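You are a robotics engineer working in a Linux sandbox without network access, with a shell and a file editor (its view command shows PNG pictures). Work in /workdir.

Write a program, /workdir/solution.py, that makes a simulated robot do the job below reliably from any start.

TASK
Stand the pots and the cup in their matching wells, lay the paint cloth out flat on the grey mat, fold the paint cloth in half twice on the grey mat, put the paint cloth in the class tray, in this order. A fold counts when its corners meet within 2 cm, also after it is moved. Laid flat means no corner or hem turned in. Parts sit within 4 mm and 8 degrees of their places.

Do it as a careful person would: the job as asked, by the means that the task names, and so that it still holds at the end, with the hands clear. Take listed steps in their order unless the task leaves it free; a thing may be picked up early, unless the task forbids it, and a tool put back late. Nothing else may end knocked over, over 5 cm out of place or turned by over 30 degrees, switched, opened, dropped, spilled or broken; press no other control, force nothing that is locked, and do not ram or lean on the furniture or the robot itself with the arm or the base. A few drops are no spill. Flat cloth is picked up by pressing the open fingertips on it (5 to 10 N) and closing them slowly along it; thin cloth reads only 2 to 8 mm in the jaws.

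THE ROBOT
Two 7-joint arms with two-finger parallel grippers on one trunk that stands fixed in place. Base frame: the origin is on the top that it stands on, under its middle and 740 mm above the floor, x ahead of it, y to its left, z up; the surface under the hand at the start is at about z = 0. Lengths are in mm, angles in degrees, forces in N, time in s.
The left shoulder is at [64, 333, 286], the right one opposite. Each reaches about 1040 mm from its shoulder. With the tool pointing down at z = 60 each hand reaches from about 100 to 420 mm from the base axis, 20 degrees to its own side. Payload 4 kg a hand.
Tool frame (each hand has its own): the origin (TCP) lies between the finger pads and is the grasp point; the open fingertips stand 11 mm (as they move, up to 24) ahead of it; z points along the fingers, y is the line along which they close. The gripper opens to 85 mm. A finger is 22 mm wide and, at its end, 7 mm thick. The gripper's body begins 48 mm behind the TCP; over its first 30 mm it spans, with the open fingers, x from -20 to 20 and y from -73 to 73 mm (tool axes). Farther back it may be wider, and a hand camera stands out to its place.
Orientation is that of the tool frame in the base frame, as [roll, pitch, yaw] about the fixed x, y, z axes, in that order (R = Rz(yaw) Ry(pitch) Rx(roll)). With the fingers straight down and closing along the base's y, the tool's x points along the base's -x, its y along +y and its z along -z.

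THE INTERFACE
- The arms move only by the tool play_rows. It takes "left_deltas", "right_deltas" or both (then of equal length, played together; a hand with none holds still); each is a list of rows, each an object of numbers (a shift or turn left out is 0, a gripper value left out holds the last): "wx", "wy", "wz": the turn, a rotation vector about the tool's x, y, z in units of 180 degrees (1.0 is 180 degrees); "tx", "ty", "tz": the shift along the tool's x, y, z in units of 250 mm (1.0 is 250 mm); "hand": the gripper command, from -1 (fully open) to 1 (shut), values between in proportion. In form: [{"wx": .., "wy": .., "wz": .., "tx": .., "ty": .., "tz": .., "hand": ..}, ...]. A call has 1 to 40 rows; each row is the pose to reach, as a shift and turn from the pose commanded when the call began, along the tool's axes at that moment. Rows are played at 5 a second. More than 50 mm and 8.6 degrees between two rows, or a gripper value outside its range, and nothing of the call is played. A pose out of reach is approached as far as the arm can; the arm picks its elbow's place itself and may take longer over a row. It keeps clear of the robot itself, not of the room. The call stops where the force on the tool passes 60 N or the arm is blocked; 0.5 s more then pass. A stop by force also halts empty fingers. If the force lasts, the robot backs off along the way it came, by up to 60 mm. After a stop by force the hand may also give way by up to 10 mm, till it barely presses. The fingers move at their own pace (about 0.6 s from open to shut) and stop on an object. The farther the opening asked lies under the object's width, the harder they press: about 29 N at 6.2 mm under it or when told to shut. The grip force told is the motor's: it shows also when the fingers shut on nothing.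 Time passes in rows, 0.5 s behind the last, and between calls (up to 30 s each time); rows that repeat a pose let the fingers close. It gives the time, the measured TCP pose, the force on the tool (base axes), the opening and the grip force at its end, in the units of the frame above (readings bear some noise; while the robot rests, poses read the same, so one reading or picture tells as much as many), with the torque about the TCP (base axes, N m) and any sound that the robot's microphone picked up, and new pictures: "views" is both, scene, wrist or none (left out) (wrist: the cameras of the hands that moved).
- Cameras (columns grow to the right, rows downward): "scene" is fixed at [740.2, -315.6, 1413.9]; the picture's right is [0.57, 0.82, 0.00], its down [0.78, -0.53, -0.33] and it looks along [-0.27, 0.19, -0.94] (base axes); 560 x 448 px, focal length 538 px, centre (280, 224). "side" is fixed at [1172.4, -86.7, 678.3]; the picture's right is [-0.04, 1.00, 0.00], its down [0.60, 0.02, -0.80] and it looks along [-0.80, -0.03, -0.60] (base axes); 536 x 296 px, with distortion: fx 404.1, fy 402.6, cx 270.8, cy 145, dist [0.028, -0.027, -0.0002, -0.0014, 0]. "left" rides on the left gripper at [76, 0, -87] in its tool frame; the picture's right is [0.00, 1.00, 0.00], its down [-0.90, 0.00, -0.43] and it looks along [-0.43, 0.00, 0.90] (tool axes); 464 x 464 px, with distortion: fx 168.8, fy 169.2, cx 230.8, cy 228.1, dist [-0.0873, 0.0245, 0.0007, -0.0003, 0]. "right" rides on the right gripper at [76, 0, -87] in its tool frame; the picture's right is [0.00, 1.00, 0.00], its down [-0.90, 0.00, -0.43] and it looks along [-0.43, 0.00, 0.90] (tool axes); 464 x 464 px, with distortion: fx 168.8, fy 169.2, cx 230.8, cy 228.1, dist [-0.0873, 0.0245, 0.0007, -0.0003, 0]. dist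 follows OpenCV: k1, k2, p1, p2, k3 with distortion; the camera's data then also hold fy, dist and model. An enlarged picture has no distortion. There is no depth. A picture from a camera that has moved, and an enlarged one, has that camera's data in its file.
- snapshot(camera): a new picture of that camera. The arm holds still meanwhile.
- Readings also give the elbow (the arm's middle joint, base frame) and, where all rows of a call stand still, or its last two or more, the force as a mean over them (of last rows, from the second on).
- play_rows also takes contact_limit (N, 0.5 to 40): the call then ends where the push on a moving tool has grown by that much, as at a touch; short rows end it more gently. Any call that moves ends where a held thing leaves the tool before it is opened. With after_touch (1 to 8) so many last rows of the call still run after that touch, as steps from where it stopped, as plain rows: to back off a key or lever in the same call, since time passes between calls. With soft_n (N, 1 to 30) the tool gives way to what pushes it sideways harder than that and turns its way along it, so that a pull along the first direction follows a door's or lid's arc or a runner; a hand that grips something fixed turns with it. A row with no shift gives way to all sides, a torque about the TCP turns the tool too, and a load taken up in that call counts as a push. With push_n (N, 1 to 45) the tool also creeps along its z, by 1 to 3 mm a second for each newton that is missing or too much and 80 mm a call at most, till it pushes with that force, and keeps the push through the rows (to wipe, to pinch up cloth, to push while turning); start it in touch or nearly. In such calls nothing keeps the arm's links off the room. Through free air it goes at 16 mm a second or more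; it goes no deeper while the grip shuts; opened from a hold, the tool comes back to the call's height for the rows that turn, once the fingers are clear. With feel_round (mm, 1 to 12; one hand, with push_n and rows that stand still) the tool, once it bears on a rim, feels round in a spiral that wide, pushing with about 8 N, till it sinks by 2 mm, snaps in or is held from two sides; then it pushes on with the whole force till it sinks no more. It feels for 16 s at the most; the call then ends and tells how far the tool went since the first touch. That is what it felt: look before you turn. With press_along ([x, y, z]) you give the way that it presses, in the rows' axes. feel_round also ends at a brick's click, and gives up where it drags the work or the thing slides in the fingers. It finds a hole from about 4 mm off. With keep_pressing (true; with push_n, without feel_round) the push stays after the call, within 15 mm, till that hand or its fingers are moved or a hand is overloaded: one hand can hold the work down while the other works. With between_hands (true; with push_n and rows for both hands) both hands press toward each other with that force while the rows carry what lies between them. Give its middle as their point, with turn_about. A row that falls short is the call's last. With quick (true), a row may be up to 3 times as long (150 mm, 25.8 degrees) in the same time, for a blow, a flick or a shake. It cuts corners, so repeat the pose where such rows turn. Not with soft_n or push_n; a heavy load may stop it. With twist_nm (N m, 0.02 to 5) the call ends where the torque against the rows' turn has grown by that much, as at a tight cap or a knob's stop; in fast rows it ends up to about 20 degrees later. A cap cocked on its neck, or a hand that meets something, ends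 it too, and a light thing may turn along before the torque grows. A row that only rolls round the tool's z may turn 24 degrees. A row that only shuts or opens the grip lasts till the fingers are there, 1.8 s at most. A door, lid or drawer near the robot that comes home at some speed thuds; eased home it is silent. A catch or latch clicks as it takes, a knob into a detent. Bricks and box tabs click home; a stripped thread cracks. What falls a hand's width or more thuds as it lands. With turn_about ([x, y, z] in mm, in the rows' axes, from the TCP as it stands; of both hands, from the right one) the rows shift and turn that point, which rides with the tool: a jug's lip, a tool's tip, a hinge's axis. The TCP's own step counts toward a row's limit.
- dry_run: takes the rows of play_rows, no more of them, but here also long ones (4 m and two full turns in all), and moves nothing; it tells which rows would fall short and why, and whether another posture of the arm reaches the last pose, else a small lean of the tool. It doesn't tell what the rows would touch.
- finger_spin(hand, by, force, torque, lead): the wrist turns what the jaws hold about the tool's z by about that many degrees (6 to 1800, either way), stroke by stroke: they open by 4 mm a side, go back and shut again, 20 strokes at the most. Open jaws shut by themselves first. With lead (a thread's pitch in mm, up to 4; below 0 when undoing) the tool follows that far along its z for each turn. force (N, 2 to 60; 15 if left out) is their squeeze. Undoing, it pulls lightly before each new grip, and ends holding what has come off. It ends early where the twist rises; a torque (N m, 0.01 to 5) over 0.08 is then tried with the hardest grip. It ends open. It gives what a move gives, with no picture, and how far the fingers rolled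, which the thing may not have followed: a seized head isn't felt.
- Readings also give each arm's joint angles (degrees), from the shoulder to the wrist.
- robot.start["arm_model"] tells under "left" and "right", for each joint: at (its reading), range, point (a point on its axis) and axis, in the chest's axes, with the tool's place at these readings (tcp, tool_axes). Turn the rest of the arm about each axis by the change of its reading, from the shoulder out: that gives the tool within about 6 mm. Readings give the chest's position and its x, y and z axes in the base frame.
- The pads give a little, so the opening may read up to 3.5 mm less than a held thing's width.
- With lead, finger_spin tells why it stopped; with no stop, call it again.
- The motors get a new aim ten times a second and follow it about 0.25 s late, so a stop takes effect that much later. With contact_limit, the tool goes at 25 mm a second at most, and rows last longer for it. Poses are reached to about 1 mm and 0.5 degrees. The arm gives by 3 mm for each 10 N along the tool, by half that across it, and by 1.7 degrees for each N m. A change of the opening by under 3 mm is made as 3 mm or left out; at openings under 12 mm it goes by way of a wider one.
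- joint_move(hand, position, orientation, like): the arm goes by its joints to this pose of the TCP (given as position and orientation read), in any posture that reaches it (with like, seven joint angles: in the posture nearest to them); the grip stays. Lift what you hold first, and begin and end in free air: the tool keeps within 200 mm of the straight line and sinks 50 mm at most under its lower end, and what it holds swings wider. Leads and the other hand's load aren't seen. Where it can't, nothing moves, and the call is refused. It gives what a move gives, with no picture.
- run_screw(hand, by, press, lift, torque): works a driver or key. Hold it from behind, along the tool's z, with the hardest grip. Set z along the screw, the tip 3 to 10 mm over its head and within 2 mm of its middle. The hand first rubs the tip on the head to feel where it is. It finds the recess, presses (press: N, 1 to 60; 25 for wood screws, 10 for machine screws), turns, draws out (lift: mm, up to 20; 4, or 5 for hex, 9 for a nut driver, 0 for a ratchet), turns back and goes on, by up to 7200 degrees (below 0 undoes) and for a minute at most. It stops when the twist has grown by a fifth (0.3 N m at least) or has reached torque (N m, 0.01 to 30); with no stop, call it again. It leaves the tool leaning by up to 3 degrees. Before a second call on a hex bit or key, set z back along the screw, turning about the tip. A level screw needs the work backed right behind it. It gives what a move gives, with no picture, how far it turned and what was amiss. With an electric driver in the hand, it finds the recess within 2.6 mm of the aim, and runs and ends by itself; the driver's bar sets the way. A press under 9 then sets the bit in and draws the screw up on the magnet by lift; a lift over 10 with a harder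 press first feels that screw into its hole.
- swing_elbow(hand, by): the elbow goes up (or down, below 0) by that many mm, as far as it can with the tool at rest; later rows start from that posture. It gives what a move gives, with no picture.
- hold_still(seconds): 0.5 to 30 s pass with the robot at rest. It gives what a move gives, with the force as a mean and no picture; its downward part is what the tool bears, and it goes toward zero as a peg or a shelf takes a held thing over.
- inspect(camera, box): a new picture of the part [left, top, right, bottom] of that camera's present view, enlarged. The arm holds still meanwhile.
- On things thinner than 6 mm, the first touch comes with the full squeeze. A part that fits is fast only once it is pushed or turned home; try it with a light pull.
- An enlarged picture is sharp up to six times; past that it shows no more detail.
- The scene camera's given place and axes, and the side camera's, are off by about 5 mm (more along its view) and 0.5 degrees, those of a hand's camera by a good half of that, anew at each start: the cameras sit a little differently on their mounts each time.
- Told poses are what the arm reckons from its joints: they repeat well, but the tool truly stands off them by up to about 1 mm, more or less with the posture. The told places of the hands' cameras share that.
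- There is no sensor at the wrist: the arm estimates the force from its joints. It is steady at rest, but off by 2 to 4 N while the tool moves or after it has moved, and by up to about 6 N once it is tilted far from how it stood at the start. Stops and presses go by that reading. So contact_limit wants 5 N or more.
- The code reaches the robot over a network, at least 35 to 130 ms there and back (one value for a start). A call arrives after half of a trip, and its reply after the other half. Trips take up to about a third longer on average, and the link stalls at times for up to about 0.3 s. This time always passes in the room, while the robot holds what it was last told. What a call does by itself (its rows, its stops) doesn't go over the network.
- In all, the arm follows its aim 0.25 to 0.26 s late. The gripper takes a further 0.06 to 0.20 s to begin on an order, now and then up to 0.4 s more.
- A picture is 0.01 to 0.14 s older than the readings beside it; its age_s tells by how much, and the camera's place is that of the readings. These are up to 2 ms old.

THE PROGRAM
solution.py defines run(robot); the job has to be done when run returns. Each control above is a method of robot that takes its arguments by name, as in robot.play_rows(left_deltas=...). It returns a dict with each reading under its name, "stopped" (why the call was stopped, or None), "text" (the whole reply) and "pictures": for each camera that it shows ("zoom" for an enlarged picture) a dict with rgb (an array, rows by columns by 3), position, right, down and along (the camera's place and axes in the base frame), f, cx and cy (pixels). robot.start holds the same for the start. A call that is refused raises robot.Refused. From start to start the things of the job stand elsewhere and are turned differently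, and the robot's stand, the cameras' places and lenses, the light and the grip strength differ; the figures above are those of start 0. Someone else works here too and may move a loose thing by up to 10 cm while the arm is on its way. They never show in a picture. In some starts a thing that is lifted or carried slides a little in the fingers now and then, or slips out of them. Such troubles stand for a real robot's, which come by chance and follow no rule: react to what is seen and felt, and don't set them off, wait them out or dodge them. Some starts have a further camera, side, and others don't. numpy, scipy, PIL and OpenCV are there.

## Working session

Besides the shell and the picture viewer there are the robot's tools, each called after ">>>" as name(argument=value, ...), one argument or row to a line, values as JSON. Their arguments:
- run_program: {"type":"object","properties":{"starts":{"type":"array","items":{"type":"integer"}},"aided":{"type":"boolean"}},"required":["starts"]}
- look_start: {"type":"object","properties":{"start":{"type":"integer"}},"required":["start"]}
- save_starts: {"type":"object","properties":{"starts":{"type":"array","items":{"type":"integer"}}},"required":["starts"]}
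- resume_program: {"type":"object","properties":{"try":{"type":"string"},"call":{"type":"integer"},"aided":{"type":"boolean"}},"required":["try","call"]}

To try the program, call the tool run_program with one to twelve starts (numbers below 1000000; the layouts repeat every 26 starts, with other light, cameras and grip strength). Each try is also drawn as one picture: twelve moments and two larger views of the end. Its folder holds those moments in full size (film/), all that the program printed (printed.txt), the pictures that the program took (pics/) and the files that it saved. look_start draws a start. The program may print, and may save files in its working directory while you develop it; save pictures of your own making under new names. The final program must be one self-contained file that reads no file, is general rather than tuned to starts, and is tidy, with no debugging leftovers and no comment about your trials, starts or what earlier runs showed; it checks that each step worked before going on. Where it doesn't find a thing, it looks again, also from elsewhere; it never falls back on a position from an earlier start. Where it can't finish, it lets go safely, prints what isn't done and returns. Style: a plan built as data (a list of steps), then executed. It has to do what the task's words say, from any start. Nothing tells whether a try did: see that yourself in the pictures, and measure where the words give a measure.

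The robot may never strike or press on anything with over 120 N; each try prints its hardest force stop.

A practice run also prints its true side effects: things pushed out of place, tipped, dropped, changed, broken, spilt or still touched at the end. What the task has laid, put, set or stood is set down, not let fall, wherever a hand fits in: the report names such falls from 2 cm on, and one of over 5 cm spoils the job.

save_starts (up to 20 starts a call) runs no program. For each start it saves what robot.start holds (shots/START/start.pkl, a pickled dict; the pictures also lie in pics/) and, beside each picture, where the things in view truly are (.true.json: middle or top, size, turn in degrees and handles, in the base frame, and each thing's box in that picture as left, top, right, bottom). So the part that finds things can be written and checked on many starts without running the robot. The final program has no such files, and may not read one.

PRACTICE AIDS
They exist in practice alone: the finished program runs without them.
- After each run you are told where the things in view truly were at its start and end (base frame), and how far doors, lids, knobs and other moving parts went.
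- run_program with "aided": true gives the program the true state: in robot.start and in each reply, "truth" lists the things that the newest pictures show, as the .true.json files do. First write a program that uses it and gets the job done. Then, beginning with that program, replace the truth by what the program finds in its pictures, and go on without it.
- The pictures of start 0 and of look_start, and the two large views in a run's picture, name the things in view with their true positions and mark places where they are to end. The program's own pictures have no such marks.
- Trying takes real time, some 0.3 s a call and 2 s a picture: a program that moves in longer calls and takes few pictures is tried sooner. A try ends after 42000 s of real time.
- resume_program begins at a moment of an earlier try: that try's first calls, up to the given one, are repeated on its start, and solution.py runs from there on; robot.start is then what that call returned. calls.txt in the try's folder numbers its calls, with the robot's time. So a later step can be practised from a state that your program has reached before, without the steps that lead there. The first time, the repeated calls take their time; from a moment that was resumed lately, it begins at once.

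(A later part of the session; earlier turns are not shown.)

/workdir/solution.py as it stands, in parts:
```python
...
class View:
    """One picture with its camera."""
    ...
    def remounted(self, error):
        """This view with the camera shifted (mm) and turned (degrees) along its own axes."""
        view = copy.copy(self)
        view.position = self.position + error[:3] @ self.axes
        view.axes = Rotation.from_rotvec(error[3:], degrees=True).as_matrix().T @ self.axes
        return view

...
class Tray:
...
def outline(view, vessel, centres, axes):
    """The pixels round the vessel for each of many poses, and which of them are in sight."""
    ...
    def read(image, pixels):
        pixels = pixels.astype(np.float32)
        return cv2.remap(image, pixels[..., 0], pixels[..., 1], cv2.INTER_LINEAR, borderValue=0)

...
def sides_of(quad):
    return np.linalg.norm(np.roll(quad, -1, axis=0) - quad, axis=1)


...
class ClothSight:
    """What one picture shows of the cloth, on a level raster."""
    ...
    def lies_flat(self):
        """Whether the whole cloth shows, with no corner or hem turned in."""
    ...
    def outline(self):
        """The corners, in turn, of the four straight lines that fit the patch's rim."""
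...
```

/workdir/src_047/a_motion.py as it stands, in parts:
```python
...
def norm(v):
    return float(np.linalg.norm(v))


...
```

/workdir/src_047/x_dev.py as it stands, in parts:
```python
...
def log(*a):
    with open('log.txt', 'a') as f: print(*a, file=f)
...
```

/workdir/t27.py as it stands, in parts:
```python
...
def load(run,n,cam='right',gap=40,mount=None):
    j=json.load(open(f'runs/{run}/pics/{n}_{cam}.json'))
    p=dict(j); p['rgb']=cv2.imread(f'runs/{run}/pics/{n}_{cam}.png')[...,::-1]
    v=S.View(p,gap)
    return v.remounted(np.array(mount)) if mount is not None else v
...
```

```bash
cd /workdir && for f in $(grep -l DROPPED runs/0[34]*/log.txt); do echo == $f; grep -B7 DROPPED $f | grep -v '^   dry' | cut -c1-170 | grep -v '^--' | awk '/try|g[0-9]|left the|over goal|DROPPED/' | tail -n 12; done | head -110; grep -n "Vessel(" src/c_rigid.py; grep -n "squeeze" src/c_rigid.py
```

```text
== runs/037_start17/log.txt
     . t=63.8 R204 r:[516.9,-268.4,37.4] F[0,1,-1] g42.8 q[-54,78,-70,100,41,46,68] 
     . t=66.8 R218 r:[436.9,-9.2,63.2] F[0,2,0] g37.6 q[-21,69,-66,108,42,27,48] right
       ! stopped in row 13 (right hand): the held thing left the tool; the commanded pose is now the measured one
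  over goal [436.4  -1.8  30. ] [457.0, -74.0, 30.0]
  DROPPED
     . t=197.2 R665 r:[526.6,-0.0,90.1] F[0,-1,0] g61.2 q[15,54,-42,75,37,64,30] 
     . t=199.2 R672 r:[526.4,-0.6,57.6] F[1,-2,2] g61.2 q[15,57,-40,76,38,60,29] 
     . t=200.1 R676 r:[526.7,0.7,57.8] F[0,-2,0] g44.0 q[15,57,-40,76,38,60,29] 
     . t=203.2 R692 r:[466.1,-332.5,88.5] F[1,1,1] g40.0 q[-31,40,-46,111,39,46,53] right
       ! stopped in row 14 (right hand): the held thing left the tool; the commanded pose is now the measured one
  over goal [ 405.  -405.1   52. ] [499.0, -266.0, 36.0]
  DROPPED
== runs/037_start8/log.txt
     . t=43.8 R157 r:[582.0,-137.3,75.1] F[0,0,0] g45.1 q[18,47,-3,80,3,53,67] 
     . t=45.9 R162 r:[583.7,-136.8,42.6] F[0,-1,-1] g44.8 q[18,50,-3,81,3,49,68] 
     . t=47.5 R169 r:[582.5,-137.1,42.7] F[0,-1,-2] g29.6 q[19,50,-3,82,3,48,67] 
     . t=50.3 R182 r:[402.2,-364.9,73.1] F[-1,0,0] g23.2 q[-11,28,-6,124,5,29,92] right
       ! stopped in row 12 (right hand): the held thing left the tool; the commanded pose is now the measured one
  over goal [ 402.9 -364.5   36. ] [438.0, -347.0, 34.0]
  DROPPED
== runs/046_start114/log.txt
     . t=150.0 R577 r:[65.7,-88.0,74.3] F[-1,2,1] g44.8 q[91,21,2,138,2,24,-162] 
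     . t=151.9 R582 r:[65.4,-88.2,43.4] F[-2,0,2] g44.8 q[94,27,5,140,-3,16,-156] 
     . t=153.0 R586 r:[65.4,-88.6,43.6] F[-1,0,5] g29.1 q[93,27,5,140,-4,17,-156] 
     . t=155.6 R599 r:[302.7,-204.0,97.9] F[-1,0,2] g22.7 q[44,19,17,134,-4,30,-109] right
       ! stopped in row 11 (right hand): the held thing left the tool; the commanded pose is now the measured one
  over goal [ 351.1 -312.5   36. ] [279.0, -165.0, 26.0]
  DROPPED
== runs/046_start115/log.txt
     . t=88.3 R356 r:[91.8,3.5,74.6] F[0,0,2] g44.9 q[65,30,-17,123,1,32,-71] 
     . t=90.3 R361 r:[91.3,2.4,43.0] F[0,1,1] g44.9 q[66,34,-15,124,2,25,-71] 
     . t=91.8 R367 r:[91.9,2.7,42.7] F[0,1,1] g29.7 q[66,34,-15,124,2,25,-71] 
     . t=94.4 R377 r:[282.3,-58.2,73.7] F[0,1,1] g22.8 q[33,35,-27,114,24,45,-10] right
       ! stopped in row 10 (right hand): the held thing left the tool; the commanded pose is now the measured one
  over goal [ 349.9 -273.3   36. ] [205.0, -79.0, 15.0]
  DROPPED
== runs/047_start132/log.txt
     . t=26.9 R105 r:[522.0,-64.6,90.6] F[0,0,0] g61.2 q[22,44,-13,85,11,53,51] 
     . t=28.9 R112 r:[521.5,-64.6,58.7] F[0,-1,2] g61.2 q[22,46,-12,86,12,48,51] 
     . t=30.4 R119 r:[521.5,-64.7,58.8] F[0,-1,2] g44.4 q[22,46,-12,86,12,48,51] 
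     . t=33.7 R135 r:[406.1,-353.5,87.9] F[0,0,0] g40.0 q[-16,27,-15,122,12,32,82] right
       ! stopped in row 13 (right hand): the held thing left the tool; the commanded pose is now the measured one
  over goal [ 406.3 -354.5   52. ] [457.0, -303.0, 36.0]
  DROPPED
== runs/047_start154/log.txt
     . t=109.1 R388 r:[23.4,-182.2,73.2] F[0,0,3] g44.7 q[60,39,-36,132,12,46,-36] 
     . t=111.0 R394 r:[23.8,-181.1,41.1] F[-3,0,3] g44.7 q[62,44,-32,133,16,39,-37] 
     . t=112.0 R397 r:[23.8,-181.1,41.0] F[-2,0,2] g29.7 q[63,44,-32,133,15,40,-38] 
     . t=115.5 R412 r:[354.9,-200.2,71.5] F[0,2,1] g21.9 q[27,43,-26,112,41,64,8] right
       ! stopped in row 15 (right hand): the held thing left the tool; the commanded pose is now the measured one
  over goal [ 353.5 -213.6   36. ] [365.0, -120.0, 15.0]
  DROPPED
== runs/048_start219/log.txt
     . t=24.1 R73 r:[533.5,-61.5,90.9] F[-2,0,2] g61.2 q[13,48,-30,82,26,57,41] 
     . t=26.1 R80 r:[534.2,-61.2,59.2] F[-3,0,0] g61.2 q[14,51,-29,83,28,54,40] 
     . t=27.1 R83 r:[533.8,-61.2,58.8] F[-3,1,0] g44.5 q[14,50,-29,84,28,53,40] 
     . t=29.0 R92 r:[457.0,-256.0,88.6] F[-3,0,1] g40.1 q[-13,35,-33,112,28,41,53] right
       ! stopped in row 8 (right hand): the held thing left the tool; the commanded pose is now the measured one
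  over goal [ 355.5 -356.7   52. ] [500.0, -181.0, 36.0]
  DROPPED
== runs/048_start220/log.txt
     . t=27.6 R87 r:[630.9,-112.6,59.3] F[1,0,3] g44.4 q[6,59,-32,66,31,63,50] 
     . t=30.9 R100 r:[407.1,-404.2,90.7] F[1,0,2] g40.0 q[-41,32,-39,121,33,38,70] right
       ! stopped in row 15 (right hand): the held thing left the tool; the commanded pose is now the measured one
  over goal [ 406.6 -403.9   52. ] [472.0, -353.0, 28.0]
  DROPPED
     . t=94.8 R287 r:[522.5,84.5,90.3] F[1,-1,1] g61.2 q[35,54,-14,62,12,64,-139] 
     . t=96.7 R293 r:[522.4,83.8,57.3] F[1,0,3] g61.2 q[36,57,-13,63,13,61,-140] 
     . t=98.2 R298 r:[522.8,84.2,57.7] F[1,0,2] g44.4 q[36,56,-13,64,13,61,-139] 
     . t=101.3 R309 r:[512.2,-247.0,89.4] F[1,0,2] g39.6 q[-1,37,-17,101,14,44,-112] right
       ! stopped in row 13 (right hand): the held thing left the tool; the commanded pose is now the measured one
  over goal [ 406.6 -403.9   52. ] [545.0, -101.0, 22.0]
  DROPPED
4:POTS = [Vessel(paint + " pot", paint, 13.6, 14.7, 44.0, ((0.79, 0.80), (13.6, 14.7)), 0.0, 6.5)
6:CUP = Vessel("cup", "green", 18.0, 22.3, 60.0, ((0.0, 1.0), (18.0, 22.3)), 20.0, 4.8)
2:Vessel = collections.namedtuple("Vessel", "name paint foot rim height profile mouth squeeze")
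```

```bash
cd /workdir && cat > t42.py <<'E'
import re,glob,sys,numpy as np
for f in sorted(glob.glob('runs/04[678]_start*/log.txt')):
    L=[l for l in open(f)]; on=False; side={}; state=None; plan=None; pend=None; last=None
    for l in L:
        if l.startswith(('DONE find the grey','AGAIN','SETBACK')): on=True; state=None
        if l.startswith('FLAT'): on=False
        if l.startswith('SIGHT'):
            m=re.match(r"SIGHT (\d+) (\w)\w+ (\S+) (?:\('(.*?)', ([\d.]+)\)|None) (.*)",l); last=m
            if pend:
                pend.append(m[5])
                if len(pend)>=4: print(*pend); pend=None
        if not on: continue
        if l.startswith('  plan'): plan=l
        if l.startswith('PINCH'):
            hs=re.findall(r"'(\w+)': \(([\d.]+)",l)
            cs=re.findall(r"Corner\(xy=array\(\[\s*([-\d.e+]+)\s*,\s*([-\d.e+]+)\s*\]\), course=(?:np.float64\()?([-\d.e+]+)\)?, side=(?:np.float64\()?([-\d.]+)\)?, score=(?:np.float\d+\()?([\d.]+)",plan)
            for (h,g),c in zip(sorted(hs) if len(hs)>1 else hs,cs): side[h]=(int(float(c[3])),round(float(c[4]),2),float(g))
            if len(hs)==1 and 'diagonal' in plan and state=='mat':
                h=hs[0][0]; k='left' if h=='right' else 'right'
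                C=np.array(eval(last[4]))[:,:2] if last[4] else np.zeros((4,2)); err=round(np.linalg.norm(C-np.array(cs[0][:2],float),axis=1).min())
                pend=[f"{f[5:17]} S{last[1]} keeper {k[0]} {side.get(k)} takes {side[h]} err {err} "+('SAME' if side.get(k,(0,))[0]==side[h][0] else 'opp')]
            if 'diagonal' not in plan and 'long' not in plan and 'short' not in plan: state='trail'
        if l.startswith('SPAN'):
            s=int(re.search(r'(\d+) \{',l)[1]); state='mat' if s>=308 else 'trail'
            if pend: pend.append(s)
        if l.startswith('MISHAP') and pend: print(*pend,l.strip()); pend=None
        if l.startswith('MISHAP'): state='trail'
E
python3 t42.py
```

```text
046_start104 S3 keeper l (1, 0.98, 3.0) takes (-1, 0.94, 3.0) err 4 opp 378 0.78 1.0
046_start106 S3 keeper r (-1, 0.99, 4.4) takes (1, 0.98, 4.4) err 3 opp 366 0.75 1.0
046_start113 S3 keeper r (-1, 1.0, 3.3) takes (1, 0.93, 3.3) err 8 opp 387 0.81 0.84
046_start114 S25 keeper l (1, 0.98, 2.5) takes (-1, 0.87, 2.5) err 4 opp 370 0.79 0.99
046_start115 S3 keeper r (-1, 1.0, 2.3) takes (1, 1.0, 2.3) err 4 opp 371 0.7 1.0
046_start116 S12 keeper l (1, 0.94, 2.8) takes (-1, 0.89, 3.8) err 1 opp 385 0.78 1.0
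046_start118 S3 keeper r (-1, 1.0, 6.8) takes (1, 0.98, 4.0) err 4 opp 378 0.74 1.0
046_start122 S6 keeper l (1, 0.99, 2.9) takes (-1, 0.88, 3.6) err 2 opp 371 0.72 1.0
046_start123 S3 keeper r (-1, 1.0, 2.9) takes (0, 0.27, 2.4) err 29 opp 331 0.52 0.55
046_start123 S11 keeper l (1, 0.99, 2.4) takes (-1, 0.95, 2.9) err 2 opp 371 0.66 1.0
046_start125 S3 keeper r (-1, 1.0, 3.2) takes (1, 1.0, 4.4) err 2 opp 374 0.76 0.77
047_start131 S3 keeper r (-1, 1.0, 4.4) takes (1, 0.99, 3.3) err 1 opp 374 0.8 0.99
047_start132 S3 keeper r (-1, 0.96, 2.8) takes (1, 0.98, 3.6) err 4 opp 376 0.8 1.0
047_start135 S18 keeper r (-1, 0.79, 2.8) takes (1, 0.99, 2.4) err 6 opp 384 0.78 1.0
047_start143 S6 keeper l (-1, 0.96, 2.3) takes (-1, 1.0, 3.6) err 2 SAME 372 0.69 0.99
047_start143 S19 keeper l (1, 0.91, 4.7) takes (-1, 0.87, 4.7) err 1 opp 380 0.12 MISHAP the hands found no way to take the cloth
047_start145 S24 keeper l (1, 0.98, 5.2) takes (-1, 0.99, 4.4) err 4 opp 374 0.72 0.99
047_start147 S9 keeper l (1, 0.92, 2.8) takes (-1, 0.91, 2.3) err 4 opp 439 0.52 0.52
047_start150 S9 keeper r (-1, 0.99, 2.9) takes (1, 0.87, 4.0) err 7 opp 367 0.73 1.0
047_start154 S3 keeper r (-1, 1.0, 2.7) takes (1, 1.0, 2.4) err 2 opp 368 0.75 0.99
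047_start154 S12 keeper r (1, 0.93, 2.7) takes (1, 0.96, 2.7) err 2 SAME 374 0.11 MISHAP the hands found no way to take the cloth
047_start154 S15 keeper r (-1, 0.91, 3.3) takes (1, 0.97, 2.7) err 3 opp 378 0.82 1.0
048_start208 S16 keeper r (-1, 0.91, 2.8) takes (1, 0.99, 2.0) err 1 opp 374 0.68 0.99
048_start211 S13 keeper l (-1, 0.92, 2.3) takes (-1, 0.65, 2.8) err 4 SAME 374 0.78 1.0
048_start212 S16 keeper l (1, 0.95, 4.4) takes (-1, 0.9, 12.4) err 65 opp 387 0.11 MISHAP the hands found no way to take the cloth
048_start214 S14 keeper l (-1, 0.95, 3.1) takes (-1, 0.57, 3.9) err 3 SAME 385 0.12 MISHAP the hands found no way to take the cloth
048_start214 S21 keeper r (1, 0.82, 3.6) takes (1, 0.99, 3.6) err 6 SAME MISHAP the cloth left the right hand
048_start217 S10 keeper r (-1, 0.86, 2.4) takes (1, 0.96, 2.4) err 32 opp 377 0.69 1.0
048_start217 S19 keeper r (-1, 1.0, 4.8) takes (1, 0.96, 5.6) err 4 opp 366 0.71 0.77
048_start219 S3 keeper r (-1, 1.0, 2.4) takes (1, 1.0, 4.8) err 0 opp 375 0.79 1.0
048_start219 S12 keeper l (1, 0.94, 5.1) takes (-1, 0.84, 0.0) err 6 opp MISHAP the cloth left the right hand
048_start219 S27 keeper r (1, 0.85, 2.4) takes (1, 0.99, 7.1) err 1 SAME 370 0.08 MISHAP the hands found no way to take the cloth
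048_start222 S3 keeper r (-1, 0.99, 3.2) takes (1, 0.98, 3.2) err 2 opp 388 0.8 0.81
048_start224 S3 keeper r (-1, 1.0, 3.5) takes (1, 0.98, 2.3) err 7 opp 373 0.8 1.0
048_start227 S3 keeper r (-1, 1.0, 2.5) takes (1, 0.77, 3.2) err 9 opp 376 0.74 0.78
048_start227 S14 keeper l (1, 0.86, 2.9) takes (-1, 0.86, 2.5) err 4 opp 438 0.34 0.34
048_start227 S18 keeper l (-1, 0.75, 4.3) takes (-1, 0.68, 4.0) err 76 SAME 371 0.09 MISHAP the hands found no way to take the cloth
048_start229 S17 keeper r (-1, 1.0, 6.4) takes (1, 0.95, 2.9) err 3 opp 376 0.1 MISHAP the hands found no way to take the cloth
```

```bash
cd /workdir && cat > t43.py <<'E'
import re,glob,sys,numpy as np
for f in sorted(glob.glob('runs/04[678]_start*/log.txt')):
    L=[l for l in open(f)]; plan=''
    for i,l in enumerate(L):
        if l.startswith('  plan'): plan=l
        if l.startswith('PINCH') and 'side=0, score=0.0' in plan and 'diagonal' not in plan:
            h=l.split("'")[1][0]; T=[x for x in L[i-6:i] if x.startswith('     .')][-2:]
            out=[re.search(h+r':\[(.*?)\] F\[(.*?)\] g([\d.]+)',t).groups() for t in T]
            nxt=[x for x in L[i:i+60] if x.startswith('SIGHT')]
            print(f[5:17],out[0][0],'F0',out[0][1],'F1',out[1][1],l.strip()[6:],re.search(r"', ([\d.]+)\)",nxt[0])[1] if nxt and "', " in nxt[0] else '')
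E
python3 t43.py | cut -c1-150
```

```text
046_start114 441.5,180.6,22.6 F0 -2,-1,9 F1 -2,0,7 {'left': (3.9, 7, np.float64(1.0))} 0.15
047_start131 524.8,-297.7,30.7 F0 -1,0,13 F1 1,0,9 {'right': (3.3, 9, np.float64(1.0))} 0.38
047_start132 522.6,-259.0,31.5 F0 0,1,8 F1 2,-1,5 {'left': (7.2, 5, np.float64(1.0))} 0.31
047_start135 542.5,52.4,23.5 F0 0,1,9 F1 0,-1,7 {'left': (10.4, 7, np.float64(1.0))} 0.35
047_start137 533.2,-353.8,29.7 F0 -4,0,11 F1 -1,-1,8 {'right': (4.1, 8, np.float64(1.0))} 0.38
047_start143 536.9,58.0,23.9 F0 -1,2,11 F1 -2,1,8 {'left': (3.9, 8, np.float64(1.0))} 0.34
047_start145 517.4,-311.1,29.9 F0 -2,1,12 F1 -1,-2,8 {'right': (6.3, 8, np.float64(1.0))} 0.41
047_start147 538.7,53.3,24.3 F0 -2,0,8 F1 1,-2,6 {'left': (3.7, 6, np.float64(1.0))} 0.36
047_start150 516.9,-312.9,29.8 F0 -3,1,11 F1 -2,2,9 {'right': (3.2, 9, np.float64(1.0))} 0.38
047_start153 521.3,-413.7,29.9 F0 -3,0,11 F1 -2,-1,7 {'right': (2.0, 7, np.float64(1.0))} 0.39
047_start154 469.8,-320.8,30.0 F0 -2,1,13 F1 0,0,10 {'right': (2.1, 10, np.float64(1.0))} 0.36
047_start154 483.6,57.0,24.1 F0 -2,-1,11 F1 0,-1,9 {'left': (3.6, 9, np.float64(1.0))} 0.35
047_start155 476.5,-350.1,29.9 F0 -3,-2,12 F1 -2,-2,10 {'right': (4.0, 10, np.float64(1.0))} 0.27
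048_start208 524.9,-356.9,29.6 F0 -2,1,11 F1 2,1,6 {'right': (2.4, 6, np.float64(1.0))} 0.45
048_start211 525.1,-307.8,29.7 F0 0,0,7 F1 -1,0,5 {'right': (3.7, 5, np.float64(1.0))} 0.43
048_start211 528.5,-312.6,29.8 F0 -2,2,9 F1 2,1,8 {'right': (6.0, 8, np.float64(1.0))} 0.25
048_start212 520.9,-310.3,29.7 F0 -1,0,13 F1 0,0,10 {'right': (4.1, 10, np.float64(1.0))} 0.23
048_start214 524.2,-302.4,29.9 F0 -2,1,13 F1 0,1,9 {'right': (3.9, 9, np.float64(1.0))} 0.42
048_start217 516.6,-305.5,30.4 F0 0,-1,12 F1 1,-2,10 {'right': (4.0, 10, np.float64(1.0))} 0.44
048_start219 473.4,-263.8,31.4 F0 -2,2,5 F1 1,-1,6 {'left': (5.1, 6, np.float64(1.9))} 0.32
048_start220 527.0,-308.1,29.8 F0 0,-2,15 F1 -1,-1,12 {'right': (2.0, 12, np.float64(1.0))} 0.38
048_start222 475.1,-264.5,30.7 F0 -2,3,8 F1 0,1,6 {'left': (3.6, 6, np.float64(1.0))} 0.31
048_start224 524.4,-306.7,30.3 F0 -3,-2,13 F1 -2,-1,11 {'right': (9.0, 11, np.float64(1.0))} 0.12
048_start224 329.9,133.2,24.8 F0 -2,1,18 F1 -3,1,21 {'left': (8.2, 21, np.float64(1.0))} 0.11
048_start224 329.0,128.6,24.1 F0 0,3,16 F1 2,2,14 {'left': (8.6, 14, np.float64(1.0))} 0.1
048_start224 320.8,127.9,24.2 F0 -1,2,15 F1 -1,1,16 {'left': (9.0, 16, np.float64(1.0))} 0.1
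048_start224 334.4,182.1,25.7 F0 -1,1,21 F1 -1,2,23 {'left': (8.6, 23, np.float64(1.0))} 0.13
048_start224 309.8,83.1,26.5 F0 -1,1,23 F1 -3,0,28 {'left': (12.1, 28, np.float64(1.0))} 0.12
048_start224 344.0,171.0,25.6 F0 -1,2,21 F1 0,-2,21 {'left': (9.8, 21, np.float64(1.0))} 0.12
048_start224 317.3,107.7,25.2 F0 -3,1,22 F1 -2,1,22 {'left': (6.2, 22, np.float64(1.0))} 0.13
048_start227 465.1,-305.1,30.0 F0 -1,0,13 F1 1,1,7 {'right': (2.2, 7, np.float64(1.0))} 0.39
048_start229 526.4,-258.0,31.6 F0 -2,0,8 F1 -1,0,6 {'left': (4.0, 6, np.float64(1.0))} 0.22
```

```bash
cd /workdir && cp -r src src_048 && cat fake.py && python3 - <<'E'
import re,glob
for f in sorted(glob.glob('runs/04[78]_start*/log.txt')):
    L=[l for l in open(f)]; o=[]
    for i,l in enumerate(L):
        if l.startswith('TRAYPATH'):
            j=[k for k in range(i,min(i+40,len(L))) if L[k].startswith('PINCH')]
            if not j: continue
            T=[x for x in L[j[0]-6:j[0]] if x.startswith('     .')][-2:]
            o.append([re.search(r'r:\[(.*?)\] F\[(.*?)\] g([\d.]+)',t)[2].split(',')[2] for t in T])
    print(f[5:17],o)
E
```

```text
"""kinematic stand-in for the robot (no physics)"""
import numpy as np, dev, copy
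from scipy.spatial.transform import Rotation as Ro
class Fake:
    class Refused(Exception): pass
    def __init__(s, i, S):
        s.S=S; s.start=dev.shot(i); s.st={k:v for k,v in s.start.items() if k not in('pictures','arm_model')}; s.st['stopped']=None; s.st['text']=''
        s.yaw={h:S.Rig(s).pose(h).yaw for h in S.HANDS}; s.worst=99
    def _set(s,h,p,R):
        S=s.S; s.st[h+'_position']=[round(float(v),2) for v in p]; s.st[h+'_orientation']=list(Ro.from_matrix(R).as_euler('xyz',degrees=True))
        up=-R[:,2]; pose=S.Pose(p,0,S.unit(up[:2])*np.degrees(np.arccos(min(up[2],1)))); y=S.heading((pose.axes@S.FINGERS_DOWN).T@-R[:,0])
        s.yaw[h]+=S.wrap(y-s.yaw[h]); j,sp=S.posture(h,pose.but(yaw=s.yaw[h]))
        if sp<0: print('   !! out of reach',h,np.round(p),round(s.yaw[h]),pose.lean.round(),round(sp),None if j is None else np.round(j))
        if j: s.st[h+'_joint angles']=j
    def play_rows(s,**k):
        for h in s.S.HANDS:
            rows=k.get(h+'_deltas')
            if not rows: continue
            p=np.array(s.st[h+'_position']); R=Ro.from_euler('xyz',s.st[h+'_orientation'],degrees=True).as_matrix(); lp,lR=p,R
            for r in rows:
                q=p+R@np.array([r['tx'],r['ty'],r['tz']])*250; Q=R@Ro.from_rotvec(np.array([r['wx'],r['wy'],r['wz']])*np.pi).as_matrix()
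                if np.linalg.norm(q-lp)>50.01 or np.degrees(Ro.from_matrix(lR.T@Q).magnitude())>8.61: print('   !! row too long',np.linalg.norm(q-lp),np.degrees(Ro.from_matrix(lR.T@Q).magnitude()))
                s._set(h,q,Q); lp,lR=q,Q
                if 'hand' in r: s.st[h+'_finger_gap']=max((1-r['hand'])*42.5,2.0)
            n=len(rows)
        s.st['t']=round(s.st['t']+n*0.2+0.6,1)
        return dict(s.st)
    def joint_move(s,hand,position,orientation,like):
        s.yaw[hand]=s.S.wound(hand,s.S.Pose(position,orientation[2]+180)).yaw
        s._set(hand,np.array(position),Ro.from_euler('xyz',orientation,degrees=True).as_matrix()); return dict(s.st)
    def dry_run(s,**k): return {'text':'ok'}
    def inspect(s,**k): return {}
    def snapshot(s,**k): return {}
047_start131 [['2', '7'], ['4', '7']]
047_start132 [['6', '5']]
047_start135 []
047_start137 [['2', '8']]
047_start138 [['1', '6']]
047_start143 []
047_start145 [['5', '8']]
047_start147 []
047_start150 [['2', '5']]
047_start153 [['4', '7']]
047_start154 [['5', '10']]
047_start155 [['2', '6']]
048_start208 [['1', '6'], ['3', '7']]
048_start211 [['1', '8'], ['4', '6']]
048_start212 [['2', '6']]
048_start214 [['4', '6']]
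048_start217 [['4', '6'], ['5', '7']]
048_start219 [['1', '7']]
048_start220 [['6', '7']]
048_start222 [['1', '8'], ['2', '6']]
048_start224 [['1', '7']]
048_start227 [['1', '6']]
048_start229 [['3', '5']]
048_start230 []
```

```bash
cd /workdir && cat t26.py; grep "SIGHT 1[79] \|SIGHT 21 " runs/048_start220/log.txt | cut -c1-200; grep MAT runs/048_start220/log.txt; awk '/SIGHT 19 /,/PINCH/' runs/048_start220/log.txt | grep -v '^     \.' | cut -c1-400;  awk '/SIGHT 17 /,/PINCH/' runs/048_start220/log.txt | grep -v '^     \.' | cut -c1-400
```

```text
import sys, os, numpy as np
sys.path.insert(0,'/workdir'); import solution as S; from fake import Fake
os.makedirs('/tmp/rp',exist_ok=True); os.chdir('/tmp/rp'); S.log=lambda *a: None; S.peek=lambda *a: None; S.Rig.gap=lambda s,h: 3.0
for mx,my,tall in [(360,20,0),(360,220,1),(410,20,1),(410,220,0),(360,120,0),(410,120,1)]:
    f=Fake(6,S)
    for h,p in (('right',(460,-100,330)),('left',(400,540,330))): f.yaw[h]=150; f._set(h,np.array(p),S.Pose(p,150).axes)
    f.start=dict(f.st); g=S.Rig(f); g.C=np.zeros((4,3)); P=S.PotWork(g); P.tray=S.Tray((mx+85,my-482),0,[]); P.stood=set(S.VESSELS); P.tray.paints=[p.paint for p in S.POTS]; P.check_tray=lambda: None
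    W=S.ClothWork(g,P); W.note_tray(); W.mat=S.Mat(np.array([mx,my]),mx+250,mx+290); m=W.middle; far=mx+222; S.V['same']=True
    rect=lambda c,a,b: c+np.array([[-a,b],[-a,-b],[a,-b],[a,b]])/2
    try:
        W.quad=np.roll(rect(np.array([far-195,m]),391,272),1,0) if tall else rect(np.array([far-136,m]),272,391)
        W.fold_once(); W.quad=rect(W.place,136,391); W.fold_twice(); W.quad=rect(W.place,200,136); q=W.quad
        W.put_in_tray(); print(mx,my,'ok',W.hands.tip('right').round(),round(g.pose('right').yaw),f.st['t'])
        for c in (P.tray.place(P.tray.BAY),q.mean(axis=0)):
            class Sg: corners=[]; middle=c; tips=lambda s: []
            W.stacked=True; W.take_corner(Sg()); print('   mid',W.hands.held,W.hands.tip(W.keeper).round()); W.let_go()
    except S.Mishap as e: print(mx,my,'FAIL',e)
SIGHT 17 right 835.7 ('[[246,-10,2],[636,17,22],[639,268,1],[247,262,1]]', 1.0) [(2, 5, 1, 1.0, 1.0), (3, 2, -1, 0.98, 1.0), (0, 3, 1, 0.98, 1.0), (1, 19, -1, 0.97, 0.3)]
SIGHT 19 right 899.7 ('[[241,-38,2],[624,-26,15],[642,233,1],[247,235,1]]', 1.0) [(2, 5, 1, 1.0, 1.0), (3, 2, -1, 0.99, 1.0), (0, 4, 1, 0.98, 1.0), (1, 22, -1, 1.0, 0.2)]
SIGHT 21 right 966.8 ('[[239,-34,2],[621,-23,15],[643,234,1],[248,239,1]]', 1.0) [(2, 5, 1, 1.0, 1.0), (3, 2, -1, 0.98, 1.0), (0, 4, 1, 0.98, 1.0), (1, 25, -1, 0.98, 0.0)]
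MAT Mat(centre=array([411., 172.]), far=np.float64(661.0), edge=np.float64(702.0))
SIGHT 19 right 899.7 ('[[241,-38,2],[624,-26,15],[642,233,1],[247,235,1]]', 1.0) [(2, 5, 1, 1.0, 1.0), (3, 2, -1, 0.99, 1.0), (0, 4, 1, 0.98, 1.0), (1, 22, -1, 1.0, 0.2)]
  plan 13 45 20 ({'left': Corner(xy=array([643.858615  , 237.82645359]), course=np.float64(179.80657096622076), side=1, score=1.0, tip=1.0), 'right': Corner(xy=array([640.52840745, -41.09512146]), course=np.float64(-179.99407180415477), side=-1, score=0.9991023540496826, tip=0.18437767028808594)}, 'short') {'left': (90, [0.0, 0.0]), 'right': (90, [-0.0, 0.0])}
   dry: every row is in reach
PINCH {'left': (2.4, 5, np.float64(1.0)), 'right': (2.4, 8, np.float64(1.0))}
SIGHT 17 right 835.7 ('[[246,-10,2],[636,17,22],[639,268,1],[247,262,1]]', 1.0) [(2, 5, 1, 1.0, 1.0), (3, 2, -1, 0.98, 1.0), (0, 3, 1, 0.98, 1.0), (1, 19, -1, 0.97, 0.3)]
  plan 13 52 27 ({'left': Corner(xy=array([640.79024306, 273.09019764]), course=np.float64(-177.27106929517117), side=1, score=0.9987572431564331, tip=1.0), 'right': Corner(xy=array([646.31992998,   0.78699028]), course=np.float64(179.46042519404403), side=-1, score=0.9679218530654907, tip=0.30693718791007996)}, 'short') {'left': (93, [-0.0, 0.0]), 'right': (89, [0.0, 0.0])}
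   dry: every row is in reach
PINCH {'left': (2.4, 5, np.float64(1.4)), 'right': (6.8, 12, np.float64(1.0))}
```

```bash
cd /workdir && cat t34.py; cat t35.py | head -40; ls runs/048_start220/pics | tail -5; cat src/b_camera.py
```

```text
import sys,re,glob,json,pickle,cv2,numpy as np
import solution as S
S.log=lambda *a:None
def samples(run):
    """(name, view, true corners, logged excess) for each look at a twice-folded cloth"""
    for f in sorted(glob.glob(f'runs/{run}_*/log.txt')):
        d=f[:-8]; s=d.split('start')[1]; L=open(f).read().split('\n')
        Z=[(p,json.load(open(p))) for p in sorted(glob.glob(d+'/pics/*_zoom.json'),key=lambda p:int(p.split('/')[-1].split('_')[0]))]
        Z=[(p,j) for p,j in Z if j['position'][2]<900 and j['position'][0]<1100]
        mount=np.zeros(6); k=0; n=0
        for i,l in enumerate(L):
            m=re.match(r"tray .*'\] (\[[^\]]*\])",l)
            if m:
                try: mount=np.array([float(x) for x in re.findall(r'-?[\d.]+',m[1])])
                except Exception: pass
            if l.startswith('SIGHT'):
                hand=l.split()[2]; pos=None
                for b in L[i::-1]:
                    m=re.search(hand[0]+r':(\[.*?\])',b)
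                    if m and b.startswith('     .'): pos=np.array(eval(m[1])); break
                for kk in range(k,len(Z)):
                    if abs(np.linalg.norm(np.array(Z[kk][1]['position'])-pos)-115.5)<5: k=kk+1; z=Z[kk]; break
                else: z=None
                m=re.search(r"\('(.*?)'",l); C=np.array(eval(m[1])) if m else None
            if l.startswith('FOLDED'):
                ex=[float(x) for x in re.search(r'\[(.*?)\]',l)[1].split()]
                if z and C is not None and max(np.linalg.norm(a-b) for a in C for b in C)<150 and min(ex)>-100:
                    p=dict(z[1]); p['rgb']=cv2.imread(z[0][:-4]+'png')[...,::-1]
                    yield f'{s}:{n}',S.View(p,85).remounted(mount if len(mount)==6 else np.zeros(6)),C,ex
                n+=1
if __name__=='__main__':
    out=[]
    for run in sys.argv[1:]:
        for name,v,C,ex in samples(run):
            tray=C[:,1].mean()<-60 and C[:,2].min()>5
            c=C[:,:2].mean(0)+((60,-95) if tray else (-95,-65))
            sg=S.ClothSight(v,c,210,10 if tray else 4,tray)
            print(name,tray,ex,np.sort(S.sides_of(sg.outline())).round(1)-[136,136,195.5,195.5])
            out.append((run+'/'+name,v,C,tray))
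    pickle.dump(out,open('v/stacks.pkl','wb'))
import sys,pickle,numpy as np,solution as S
from solution import *
for name,v,C,tray in pickle.load(open('v/stacks.pkl','rb')):
    c=C[:,:2].mean(0)+((60,-95) if tray else (-95,-65))
    sg=S.ClothSight(v,c,210,10 if tray else 4,tray); q=sg.outline(); d=np.array([0,1.]) if tray else np.array([1.,0])
    q=min((np.roll(q,k,axis=0) for k in range(4)),key=lambda q:(q[:2]@d).sum())
    m=sg.mismatch(q); true=max(norm(p-r) for p in C[:,:2] for r in C[:,:2])
    print('%-9s %s'%(name[4:],'tray' if tray else 'mat '),sg.parts,'est %4.1f true %4.1f  %+.1f'%(m,true,m-true))
506_zoom.png
514_scene.json
514_scene.png
517_scene.json
517_scene.png

WOOD = np.array([166.0, 136.0, 97.0])


def ramp(value, zero, one):
    return np.clip((value - zero) / (one - zero), 0.0, 1.0)


class View:
    """One picture with its camera."""

    def __init__(self, picture, gap=None):
        self.rgb = np.asarray(picture["rgb"]).astype(np.float32)
        self.position = np.array(picture["position"], float)
        self.axes = np.array([picture["right"], picture["down"], picture["along"]], float)
        self.focal = np.array([picture["f"], picture.get("fy") or picture["f"]], float)
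        self.centre = np.array([picture["cx"], picture["cy"]], float)
        self.dist = np.array(picture["dist"] if picture.get("dist") is not None else np.zeros(5), float)
        self.clear = np.ones(self.rgb.shape[:2], np.float32)
        if gap is not None:
            self.clear[self.fingers(gap)] = 0

    def fingers(self, gap):
        """The part of a hand camera's picture that its own gripper covers at this opening."""
        rows, columns = np.indices(self.rgb.shape[:2])
        across = np.abs(columns - self.centre[0]) / self.focal[0]
        pad = gap / 252.0
        edge = np.interp(across, (pad - 0.03, pad - 0.02, pad + 0.11, pad + 0.25, pad + 0.5, 1.4),
                         (0.6, 0.08, 0.08, 0.31, 0.35, 0.85))
        return (rows - self.centre[1]) / self.focal[1] > edge

    def remounted(self, error):
        """This view with the camera shifted (mm) and turned (degrees) along its own axes."""
        view = copy.copy(self)
        view.position = self.position + error[:3] @ self.axes
        view.axes = Rotation.from_rotvec(error[3:], degrees=True).as_matrix().T @ self.axes
        return view

    def pixels(self, points):
        """Where points of the base frame show; far outside for points behind the camera."""
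        local = (np.asarray(points, float) - self.position) @ self.axes.T
        depth = np.maximum(local[..., 2], 1e-3)
        x, y = local[..., 0] / depth, local[..., 1] / depth
        r2 = np.minimum(x * x + y * y, 9.0)
        k1, k2, p1, p2, k3 = self.dist
        radial = 1 + r2 * (k1 + r2 * (k2 + r2 * k3))
        bent = np.stack([x * radial + 2 * p1 * x * y + p2 * (r2 + 2 * x * x),
                         y * radial + p1 * (r2 + 2 * y * y) + 2 * p2 * x * y], -1)
        return np.clip(bent * self.focal + self.centre - 0.5, -5000, 5000)

    def sample(self, image, points):
        """The image's values at a two-dimensional array of points, 0 where they don't show."""
        pixels = self.pixels(points).astype(np.float32)
        return cv2.remap(image, pixels[..., 0], pixels[..., 1], cv2.INTER_LINEAR, borderValue=0)

    def shade(self):
        return np.log(self.rgb + 20.0)

    def tones(self):
        """Logarithms of red and of blue over green, and of the brightness, balanced on the wood."""
        rgb = cv2.GaussianBlur(self.rgb, (0, 0), 0.6) + 6.0
        table = Grid((0, -500), (620, 300), 8.0).points()
        seen = self.sample(rgb, table)[self.sample(self.clear, table) > 0.99]
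        red, blue = seen[:, 0] / seen[:, 1], seen[:, 2] / seen[:, 1]
        wood = seen[(red > 1.08) & (red < 1.45) & (blue > 0.55) & (blue < 0.83)]
        if len(wood) > 100:
            rgb = rgb * ((WOOD + 6.0) / np.median(wood, axis=0)).astype(np.float32)
        r, g, b = np.log(rgb).transpose(2, 0, 1)
        return r - g, b - g, g - np.float32(math.log(WOOD[1] + 6.0))

    def paints(self):
        """For each paint, how much each pixel looks like it."""
        red, blue, light = self.tones
        level = np.clip(128 + 80 * light * self.clear, 0, 255).astype(np.uint8)
        light = light - np.clip((cv2.medianBlur(level, 121) - np.float32(128)) / 80, -0.6, 0.3)
        plain = ramp(np.abs(red), 0.17, 0.10) * ramp(blue, -0.24, -0.15) * ramp(blue, 0.30, 0.20)
        dull = ramp(red, -0.17, -0.10) * ramp(red, 0.40, 0.30) * ramp(blue, -0.48, -0.38) * ramp(blue, 0.30, 0.20)
        return {"white": plain * ramp(blue, -0.13, -0.07) * ramp(light, 0.12, 0.32),
                "black": np.maximum(plain * ramp(light, -0.15, -0.30), dull * ramp(light, -0.55, -0.80)),
                "yellow": ramp(red, 0.26, 0.16) * ramp(red, -0.20, -0.12) * ramp(blue + red, -0.30, -0.44),
                "red": ramp(red, 0.48, 0.70),
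                "blue": ramp(blue, 0.22, 0.42),
                "green": ramp(red, -0.12, -0.25) * ramp(blue, -0.02, -0.12),
                "teal": ramp(red, -0.35, -0.55) * ramp(blue, -0.15, -0.08) * ramp(blue, 0.35, 0.25),
                "beige": (ramp(red, 0.15, 0.10) * ramp(red, -0.06, -0.02) * ramp(blue, -0.06, -0.10)
                          * ramp(blue, -0.45, -0.38))}


class Grid:
    """A level raster in the base frame: rows run along x, columns along y."""

    def __init__(self, low, high, step):
        self.low, self.step = np.array(low, float), step
        self.x, self.y = np.meshgrid(np.arange(low[0], high[0], step), np.arange(low[1], high[1], step), indexing="ij")

    @classmethod
    def around(cls, centre, radius, step):
        return cls(np.asarray(centre)[:2] - radius, np.asarray(centre)[:2] + radius, step)

    def points(self, z=0.0):
        return np.stack([self.x, self.y, np.full(self.x.shape, float(z))], -1)

    def place(self, cells):
        return self.low + np.asarray(cells, float) * self.step

    def cell(self, xy):
        return (np.asarray(xy, float)[..., :2] - self.low) / self.step

    def peak(self, score):
        cell = np.unravel_index(np.argmax(score), score.shape)
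        return self.place(cell), float(score[cell])

    def ring_mean(self, image, outer, inner=-1.0):
        reach = int(outer / self.step)
        distance = np.hypot(*np.mgrid[-reach:reach + 1, -reach:reach + 1]) * self.step
        kernel = ((distance <= outer) & (distance > inner)).astype(np.float32)
        return cv2.filter2D(image, -1, kernel / kernel.sum(), borderType=cv2.BORDER_CONSTANT)
```

```bash
cd /workdir && cat > t44.py <<'E'
import sys,re,glob,json,pickle,cv2,numpy as np
import solution as S
S.log=lambda *a:None
def sights(run):
    for f in sorted(glob.glob(f'runs/{run}_*/log.txt')):
        d=f[:-8]; s=d.split('start')[1]; L=open(f).read().split('\n')
        Z=[(p,json.load(open(p))) for p in sorted(glob.glob(d+'/pics/*_zoom.json'),key=lambda p:int(p.split('/')[-1].split('_')[0]))]
        Z=[(p,j) for p,j in Z if j['position'][2]<900 and j['position'][0]<1100]
        mount=np.zeros(6); k=0
        for i,l in enumerate(L):
            m=re.match(r"tray .*'\] (\[[^\]]*\])",l)
            if m:
                try: mount=np.array([float(x) for x in re.findall(r'-?[\d.]+',m[1])])
                except Exception: pass
            if l.startswith('SIGHT'):
                hand=l.split()[2]; pos=None
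                for b in L[i::-1]:
                    m=re.search(hand[0]+r':(\[.*?\])',b)
                    if m and b.startswith('     .') and 'elbow' not in b: pos=np.array(eval(m[1])); break
                for kk in range(k,len(Z)):
                    if abs(np.linalg.norm(np.array(Z[kk][1]['position'])-pos)-115.5)<5: k=kk+1; z=Z[kk]; break
                else: z=None
                m=re.search(r"\('(.*?)', ([\d.]+)",l)
                if z and m: yield f'{run}/{s}:{l.split()[1]}',z,hand,(mount if hand=='right' and len(mount)==6 else np.zeros(6)),np.array(eval(m[1])),float(m[2]),any(x.startswith('FLAT') for x in L[i+1:i+3])
def view(z,mount):
    p=dict(z[1]); p['rgb']=cv2.imread(z[0][:-4]+'png')[...,::-1]
    return S.View(p,85).remounted(mount)
if __name__=='__main__':
    for run in sys.argv[1:]:
        for name,z,hand,mount,C,op,flat in sights(run):
            if op<0.95: continue
            sg=S.ClothSight(view(z,mount),C[:,:2].mean(0),330,1)
            q=sg.outline(); q=np.roll(q,np.argmax(S.sides_of(q))%2,axis=0)
            print('%-11s'%name,hand[0],op,'FLAT' if flat else '    ',round(sg.share,2),(S.sides_of(q)-[391,272]*2).round().astype(int),'true',(S.sides_of(C[:,:2])-[391,272]*2).round().astype(int),C[:,2],bool(sg.frame),sg.lies_flat(),[round(c.tip,2) for c in sg.corners],flush=True)
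E
python3 t44.py 046 047 048
```

```text
046/104:5   r 1.0 FLAT 1.03 [-2  6  8  6] true [ 5  5 -6  1] [ 1  1 10  1] True True [1.0, 1.0, 1.0, 1.0]
046/106:5   r 1.0      1.03 [1 4 6 6] true [  4   3 -11  -5] [ 1  1  6 14] True False [1.0, 1.0, 1.0, 0.69]
046/106:7   r 1.0 FLAT 1.03 [5 7 3 5] true [3 5 0 4] [1 3 1 1] True True [1.0, 1.0, 1.0, 1.0]
046/107:9   r 0.99      1.02 [7 1 8 3] true [  1   2 -17 -22] [ 2  1  1 20] True False [1.0, 1.0, 1.0, 0.0]
046/107:11  r 1.0      1.03 [8 3 8 3] true [  2   2 -16 -18] [ 4  1  1 18] True False [1.0, 1.0, 1.0, 0.0]
046/107:13  r 1.0 FLAT 1.03 [5 5 5 5] true [0 5 3 1] [1 5 1 1] True True [1.0, 1.0, 1.0, 1.0]
046/113:7   r 0.96      1.0 [  8 -12   9  12] true [-68 -54   3 -31] [1 1 9 1] False False [1.0, 1.0, 1.0, 0.46]
046/113:9   r 1.0      1.04 [10  5  8  4] true [-12 -16   1  -2] [ 1  1 10  1] False False [1.0, 1.0, 1.0, 0.0]
046/113:11  r 1.0      1.04 [10  4  8  5] true [-12 -14   3   0] [1 1 7 1] True False [1.0, 1.0, 1.0, 0.0]
046/113:13  r 1.0      1.04 [ 7  3 10  5] true [-14 -13   2   0] [1 1 8 1] True False [1.0, 1.0, 1.0, 0.0]
046/113:15  r 1.0 FLAT 1.03 [3 5 6 6] true [-1  2 -1  7] [1 1 9 1] True True [1.0, 1.0, 1.0, 1.0]
046/114:6   r 1.0 FLAT 1.04 [ 8  6 10  5] true [6 0 3 4] [1 1 1 1] True True [1.0, 1.0, 1.0, 1.0]
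046/114:27  r 0.99 FLAT 1.03 [1 6 4 6] true [0 1 0 5] [1 1 1 1] True True [1.0, 1.0, 1.0, 1.0]
046/115:5   r 1.0 FLAT 1.03 [0 6 6 6] true [3 3 0 0] [1 1 4 1] True True [1.0, 1.0, 1.0, 1.0]
046/118:5   r 1.0 FLAT 1.03 [5 6 3 6] true [2 2 2 4] [1 1 1 1] True True [1.0, 1.0, 1.0, 1.0]
046/122:8   r 1.0 FLAT 1.03 [2 5 2 7] true [2 3 0 2] [ 1  1  1 10] True True [1.0, 1.0, 1.0, 1.0]
046/123:13  r 1.0 FLAT 1.03 [3 6 3 5] true [0 5 0 2] [1 1 1 1] True True [1.0, 1.0, 1.0, 1.0]
046/125:8   r 1.0 FLAT 1.04 [4 6 7 7] true [1 3 3 6] [ 1 11  1  1] True True [1.0, 1.0, 1.0, 1.0]
047/131:5   r 0.99 FLAT 1.03 [-4  4  9  8] true [ 3  1 -8 -1] [ 1  1  1 13] True True [1.0, 1.0, 1.0, 1.0]
047/131:17  r 1.0      1.04 [ 8  5 12  6] true [ 5 -1  5  3] [1 1 1 1] False False [1.0, 1.0, 1.0, 1.0]
047/131:19  r 1.0 FLAT 1.04 [10  5  9  3] true [ 5 -1  5  0] [1 1 1 1] False False [1.0, 1.0, 1.0, 1.0]
047/132:5   r 1.0      1.03 [4 6 4 5] true [ 2  2 -8 -6] [ 1  1  2 14] True False [1.0, 1.0, 1.0, 0.53]
047/132:7   r 1.0 FLAT 1.03 [5 7 1 5] true [ 4  4 -2  1] [1 5 1 1] True True [1.0, 1.0, 1.0, 1.0]
047/135:6   r 0.99      1.03 [9 1 7 4] true [  4   4   1 -12] [ 2  1  1 21] True False [1.0, 1.0, 1.0, 0.73]
047/135:8   r 1.0 FLAT 1.04 [8 3 8 5] true [5 4 4 2] [1 1 1 1] True True [1.0, 1.0, 1.0, 1.0]
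047/135:20  r 1.0      1.03 [0 5 7 5] true [  4   3 -17 -12] [1 1 2 1] True False [1.0, 1.0, 1.0, 0.0]
047/135:22  r 1.0      1.03 [5 6 1 5] true [  3   4 -11 -12] [ 1  1  1 14] True False [1.0, 1.0, 1.0, 0.55]
047/137:6   r 1.0 FLAT 1.03 [9 2 6 4] true [4 0 3 3] [5 3 1 1] True True [1.0, 1.0, 1.0, 1.0]
047/137:25  r 1.0 FLAT 1.02 [ 9  3  7 -1] true [ 5  2 -5 -2] [1 1 1 1] True True [1.0, 1.0, 1.0, 1.0]
047/138:17  r 1.0 FLAT 1.04 [2 7 8 8] true [6 6 0 6] [1 1 5 5] True True [1.0, 1.0, 1.0, 1.0]
047/143:8   r 0.99 FLAT 1.03 [1 5 7 7] true [-1  5  2  2] [1 1 2 1] True True [1.0, 1.0, 1.0, 1.0]
047/145:16  r 1.0 FLAT 1.03 [2 6 6 7] true [-2 -1  0  5] [ 5  1 11  1] True True [1.0, 1.0, 1.0, 1.0]
047/147:13  r 0.99 FLAT 1.03 [1 7 6 2] true [-1  5  4  0] [1 1 1 1] True True [1.0, 1.0, 1.0, 1.0]
047/150:11  r 1.0 FLAT 1.03 [3 7 3 6] true [0 2 1 3] [1 1 3 1] True True [1.0, 1.0, 1.0, 1.0]
047/153:12  r 1.0 FLAT 1.04 [5 8 7 5] true [4 5 4 5] [1 1 1 1] True True [1.0, 1.0, 1.0, 1.0]
047/154:5   r 0.99 FLAT 1.03 [-2  6  6  7] true [ 1  3 -4  2] [2 1 6 3] True True [1.0, 1.0, 1.0, 1.0]
047/154:17  r 1.0 FLAT 1.04 [5 6 6 7] true [0 5 1 4] [3 4 1 1] True True [1.0, 1.0, 1.0, 1.0]
048/211:6   r 1.0 FLAT 1.04 [8 4 7 6] true [4 1 3 0] [1 1 1 1] True True [1.0, 1.0, 1.0, 1.0]
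048/211:15  r 1.0 FLAT 1.03 [3 6 6 4] true [ 2  2 -1  4] [2 1 5 1] True True [1.0, 1.0, 1.0, 1.0]
048/212:9   r 1.0 FLAT 1.04 [3 7 5 7] true [2 5 4 5] [1 1 1 1] True True [1.0, 1.0, 1.0, 1.0]
048/214:6   r 1.0      1.03 [ 6  2 10  5] true [ 5  1  3 -1] [1 1 6 1] False False [1.0, 1.0, 1.0, 1.0]
048/214:8   r 1.0 FLAT 1.03 [6 1 9 6] true [ 4  2  2 -1] [1 1 6 2] True True [1.0, 1.0, 1.0, 1.0]
048/217:12  r 1.0 FLAT 1.03 [2 6 4 7] true [0 2 0 4] [6 1 1 1] True True [1.0, 1.0, 1.0, 1.0]
048/217:23  r 1.0 FLAT 1.03 [5 6 5 6] true [-1  2 -1  4] [5 1 1 1] True True [1.0, 1.0, 1.0, 1.0]
048/220:7   r 1.0 FLAT 1.03 [0 6 8 6] true [ 7  3 -5  6] [1 1 2 1] True True [1.0, 1.0, 1.0, 1.0]
048/220:23  r 1.0      1.04 [ 7  6 10  6] true [ -8 -14   4   2] [ 2 15  1  1] False False [1.0, 1.0, 1.0, 0.09]
048/220:25  r 1.0      1.04 [12  5  7  5] true [ -9 -14   4   1] [ 2 15  1  1] False False [1.0, 1.0, 1.0, 0.01]
048/222:24  r 1.0 FLAT 1.03 [ 8 -1  9  5] true [3 0 4 1] [1 3 2 1] True True [1.0, 1.0, 1.0, 1.0]
048/227:7   r 1.0 FLAT 1.02 [2 6 2 5] true [ 0  4 -4  2] [1 1 1 1] True True [1.0, 1.0, 1.0, 1.0]
048/229:6   r 1.0 FLAT 1.03 [6 2 8 4] true [5 0 4 0] [1 1 1 1] True True [1.0, 1.0, 1.0, 1.0]
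```

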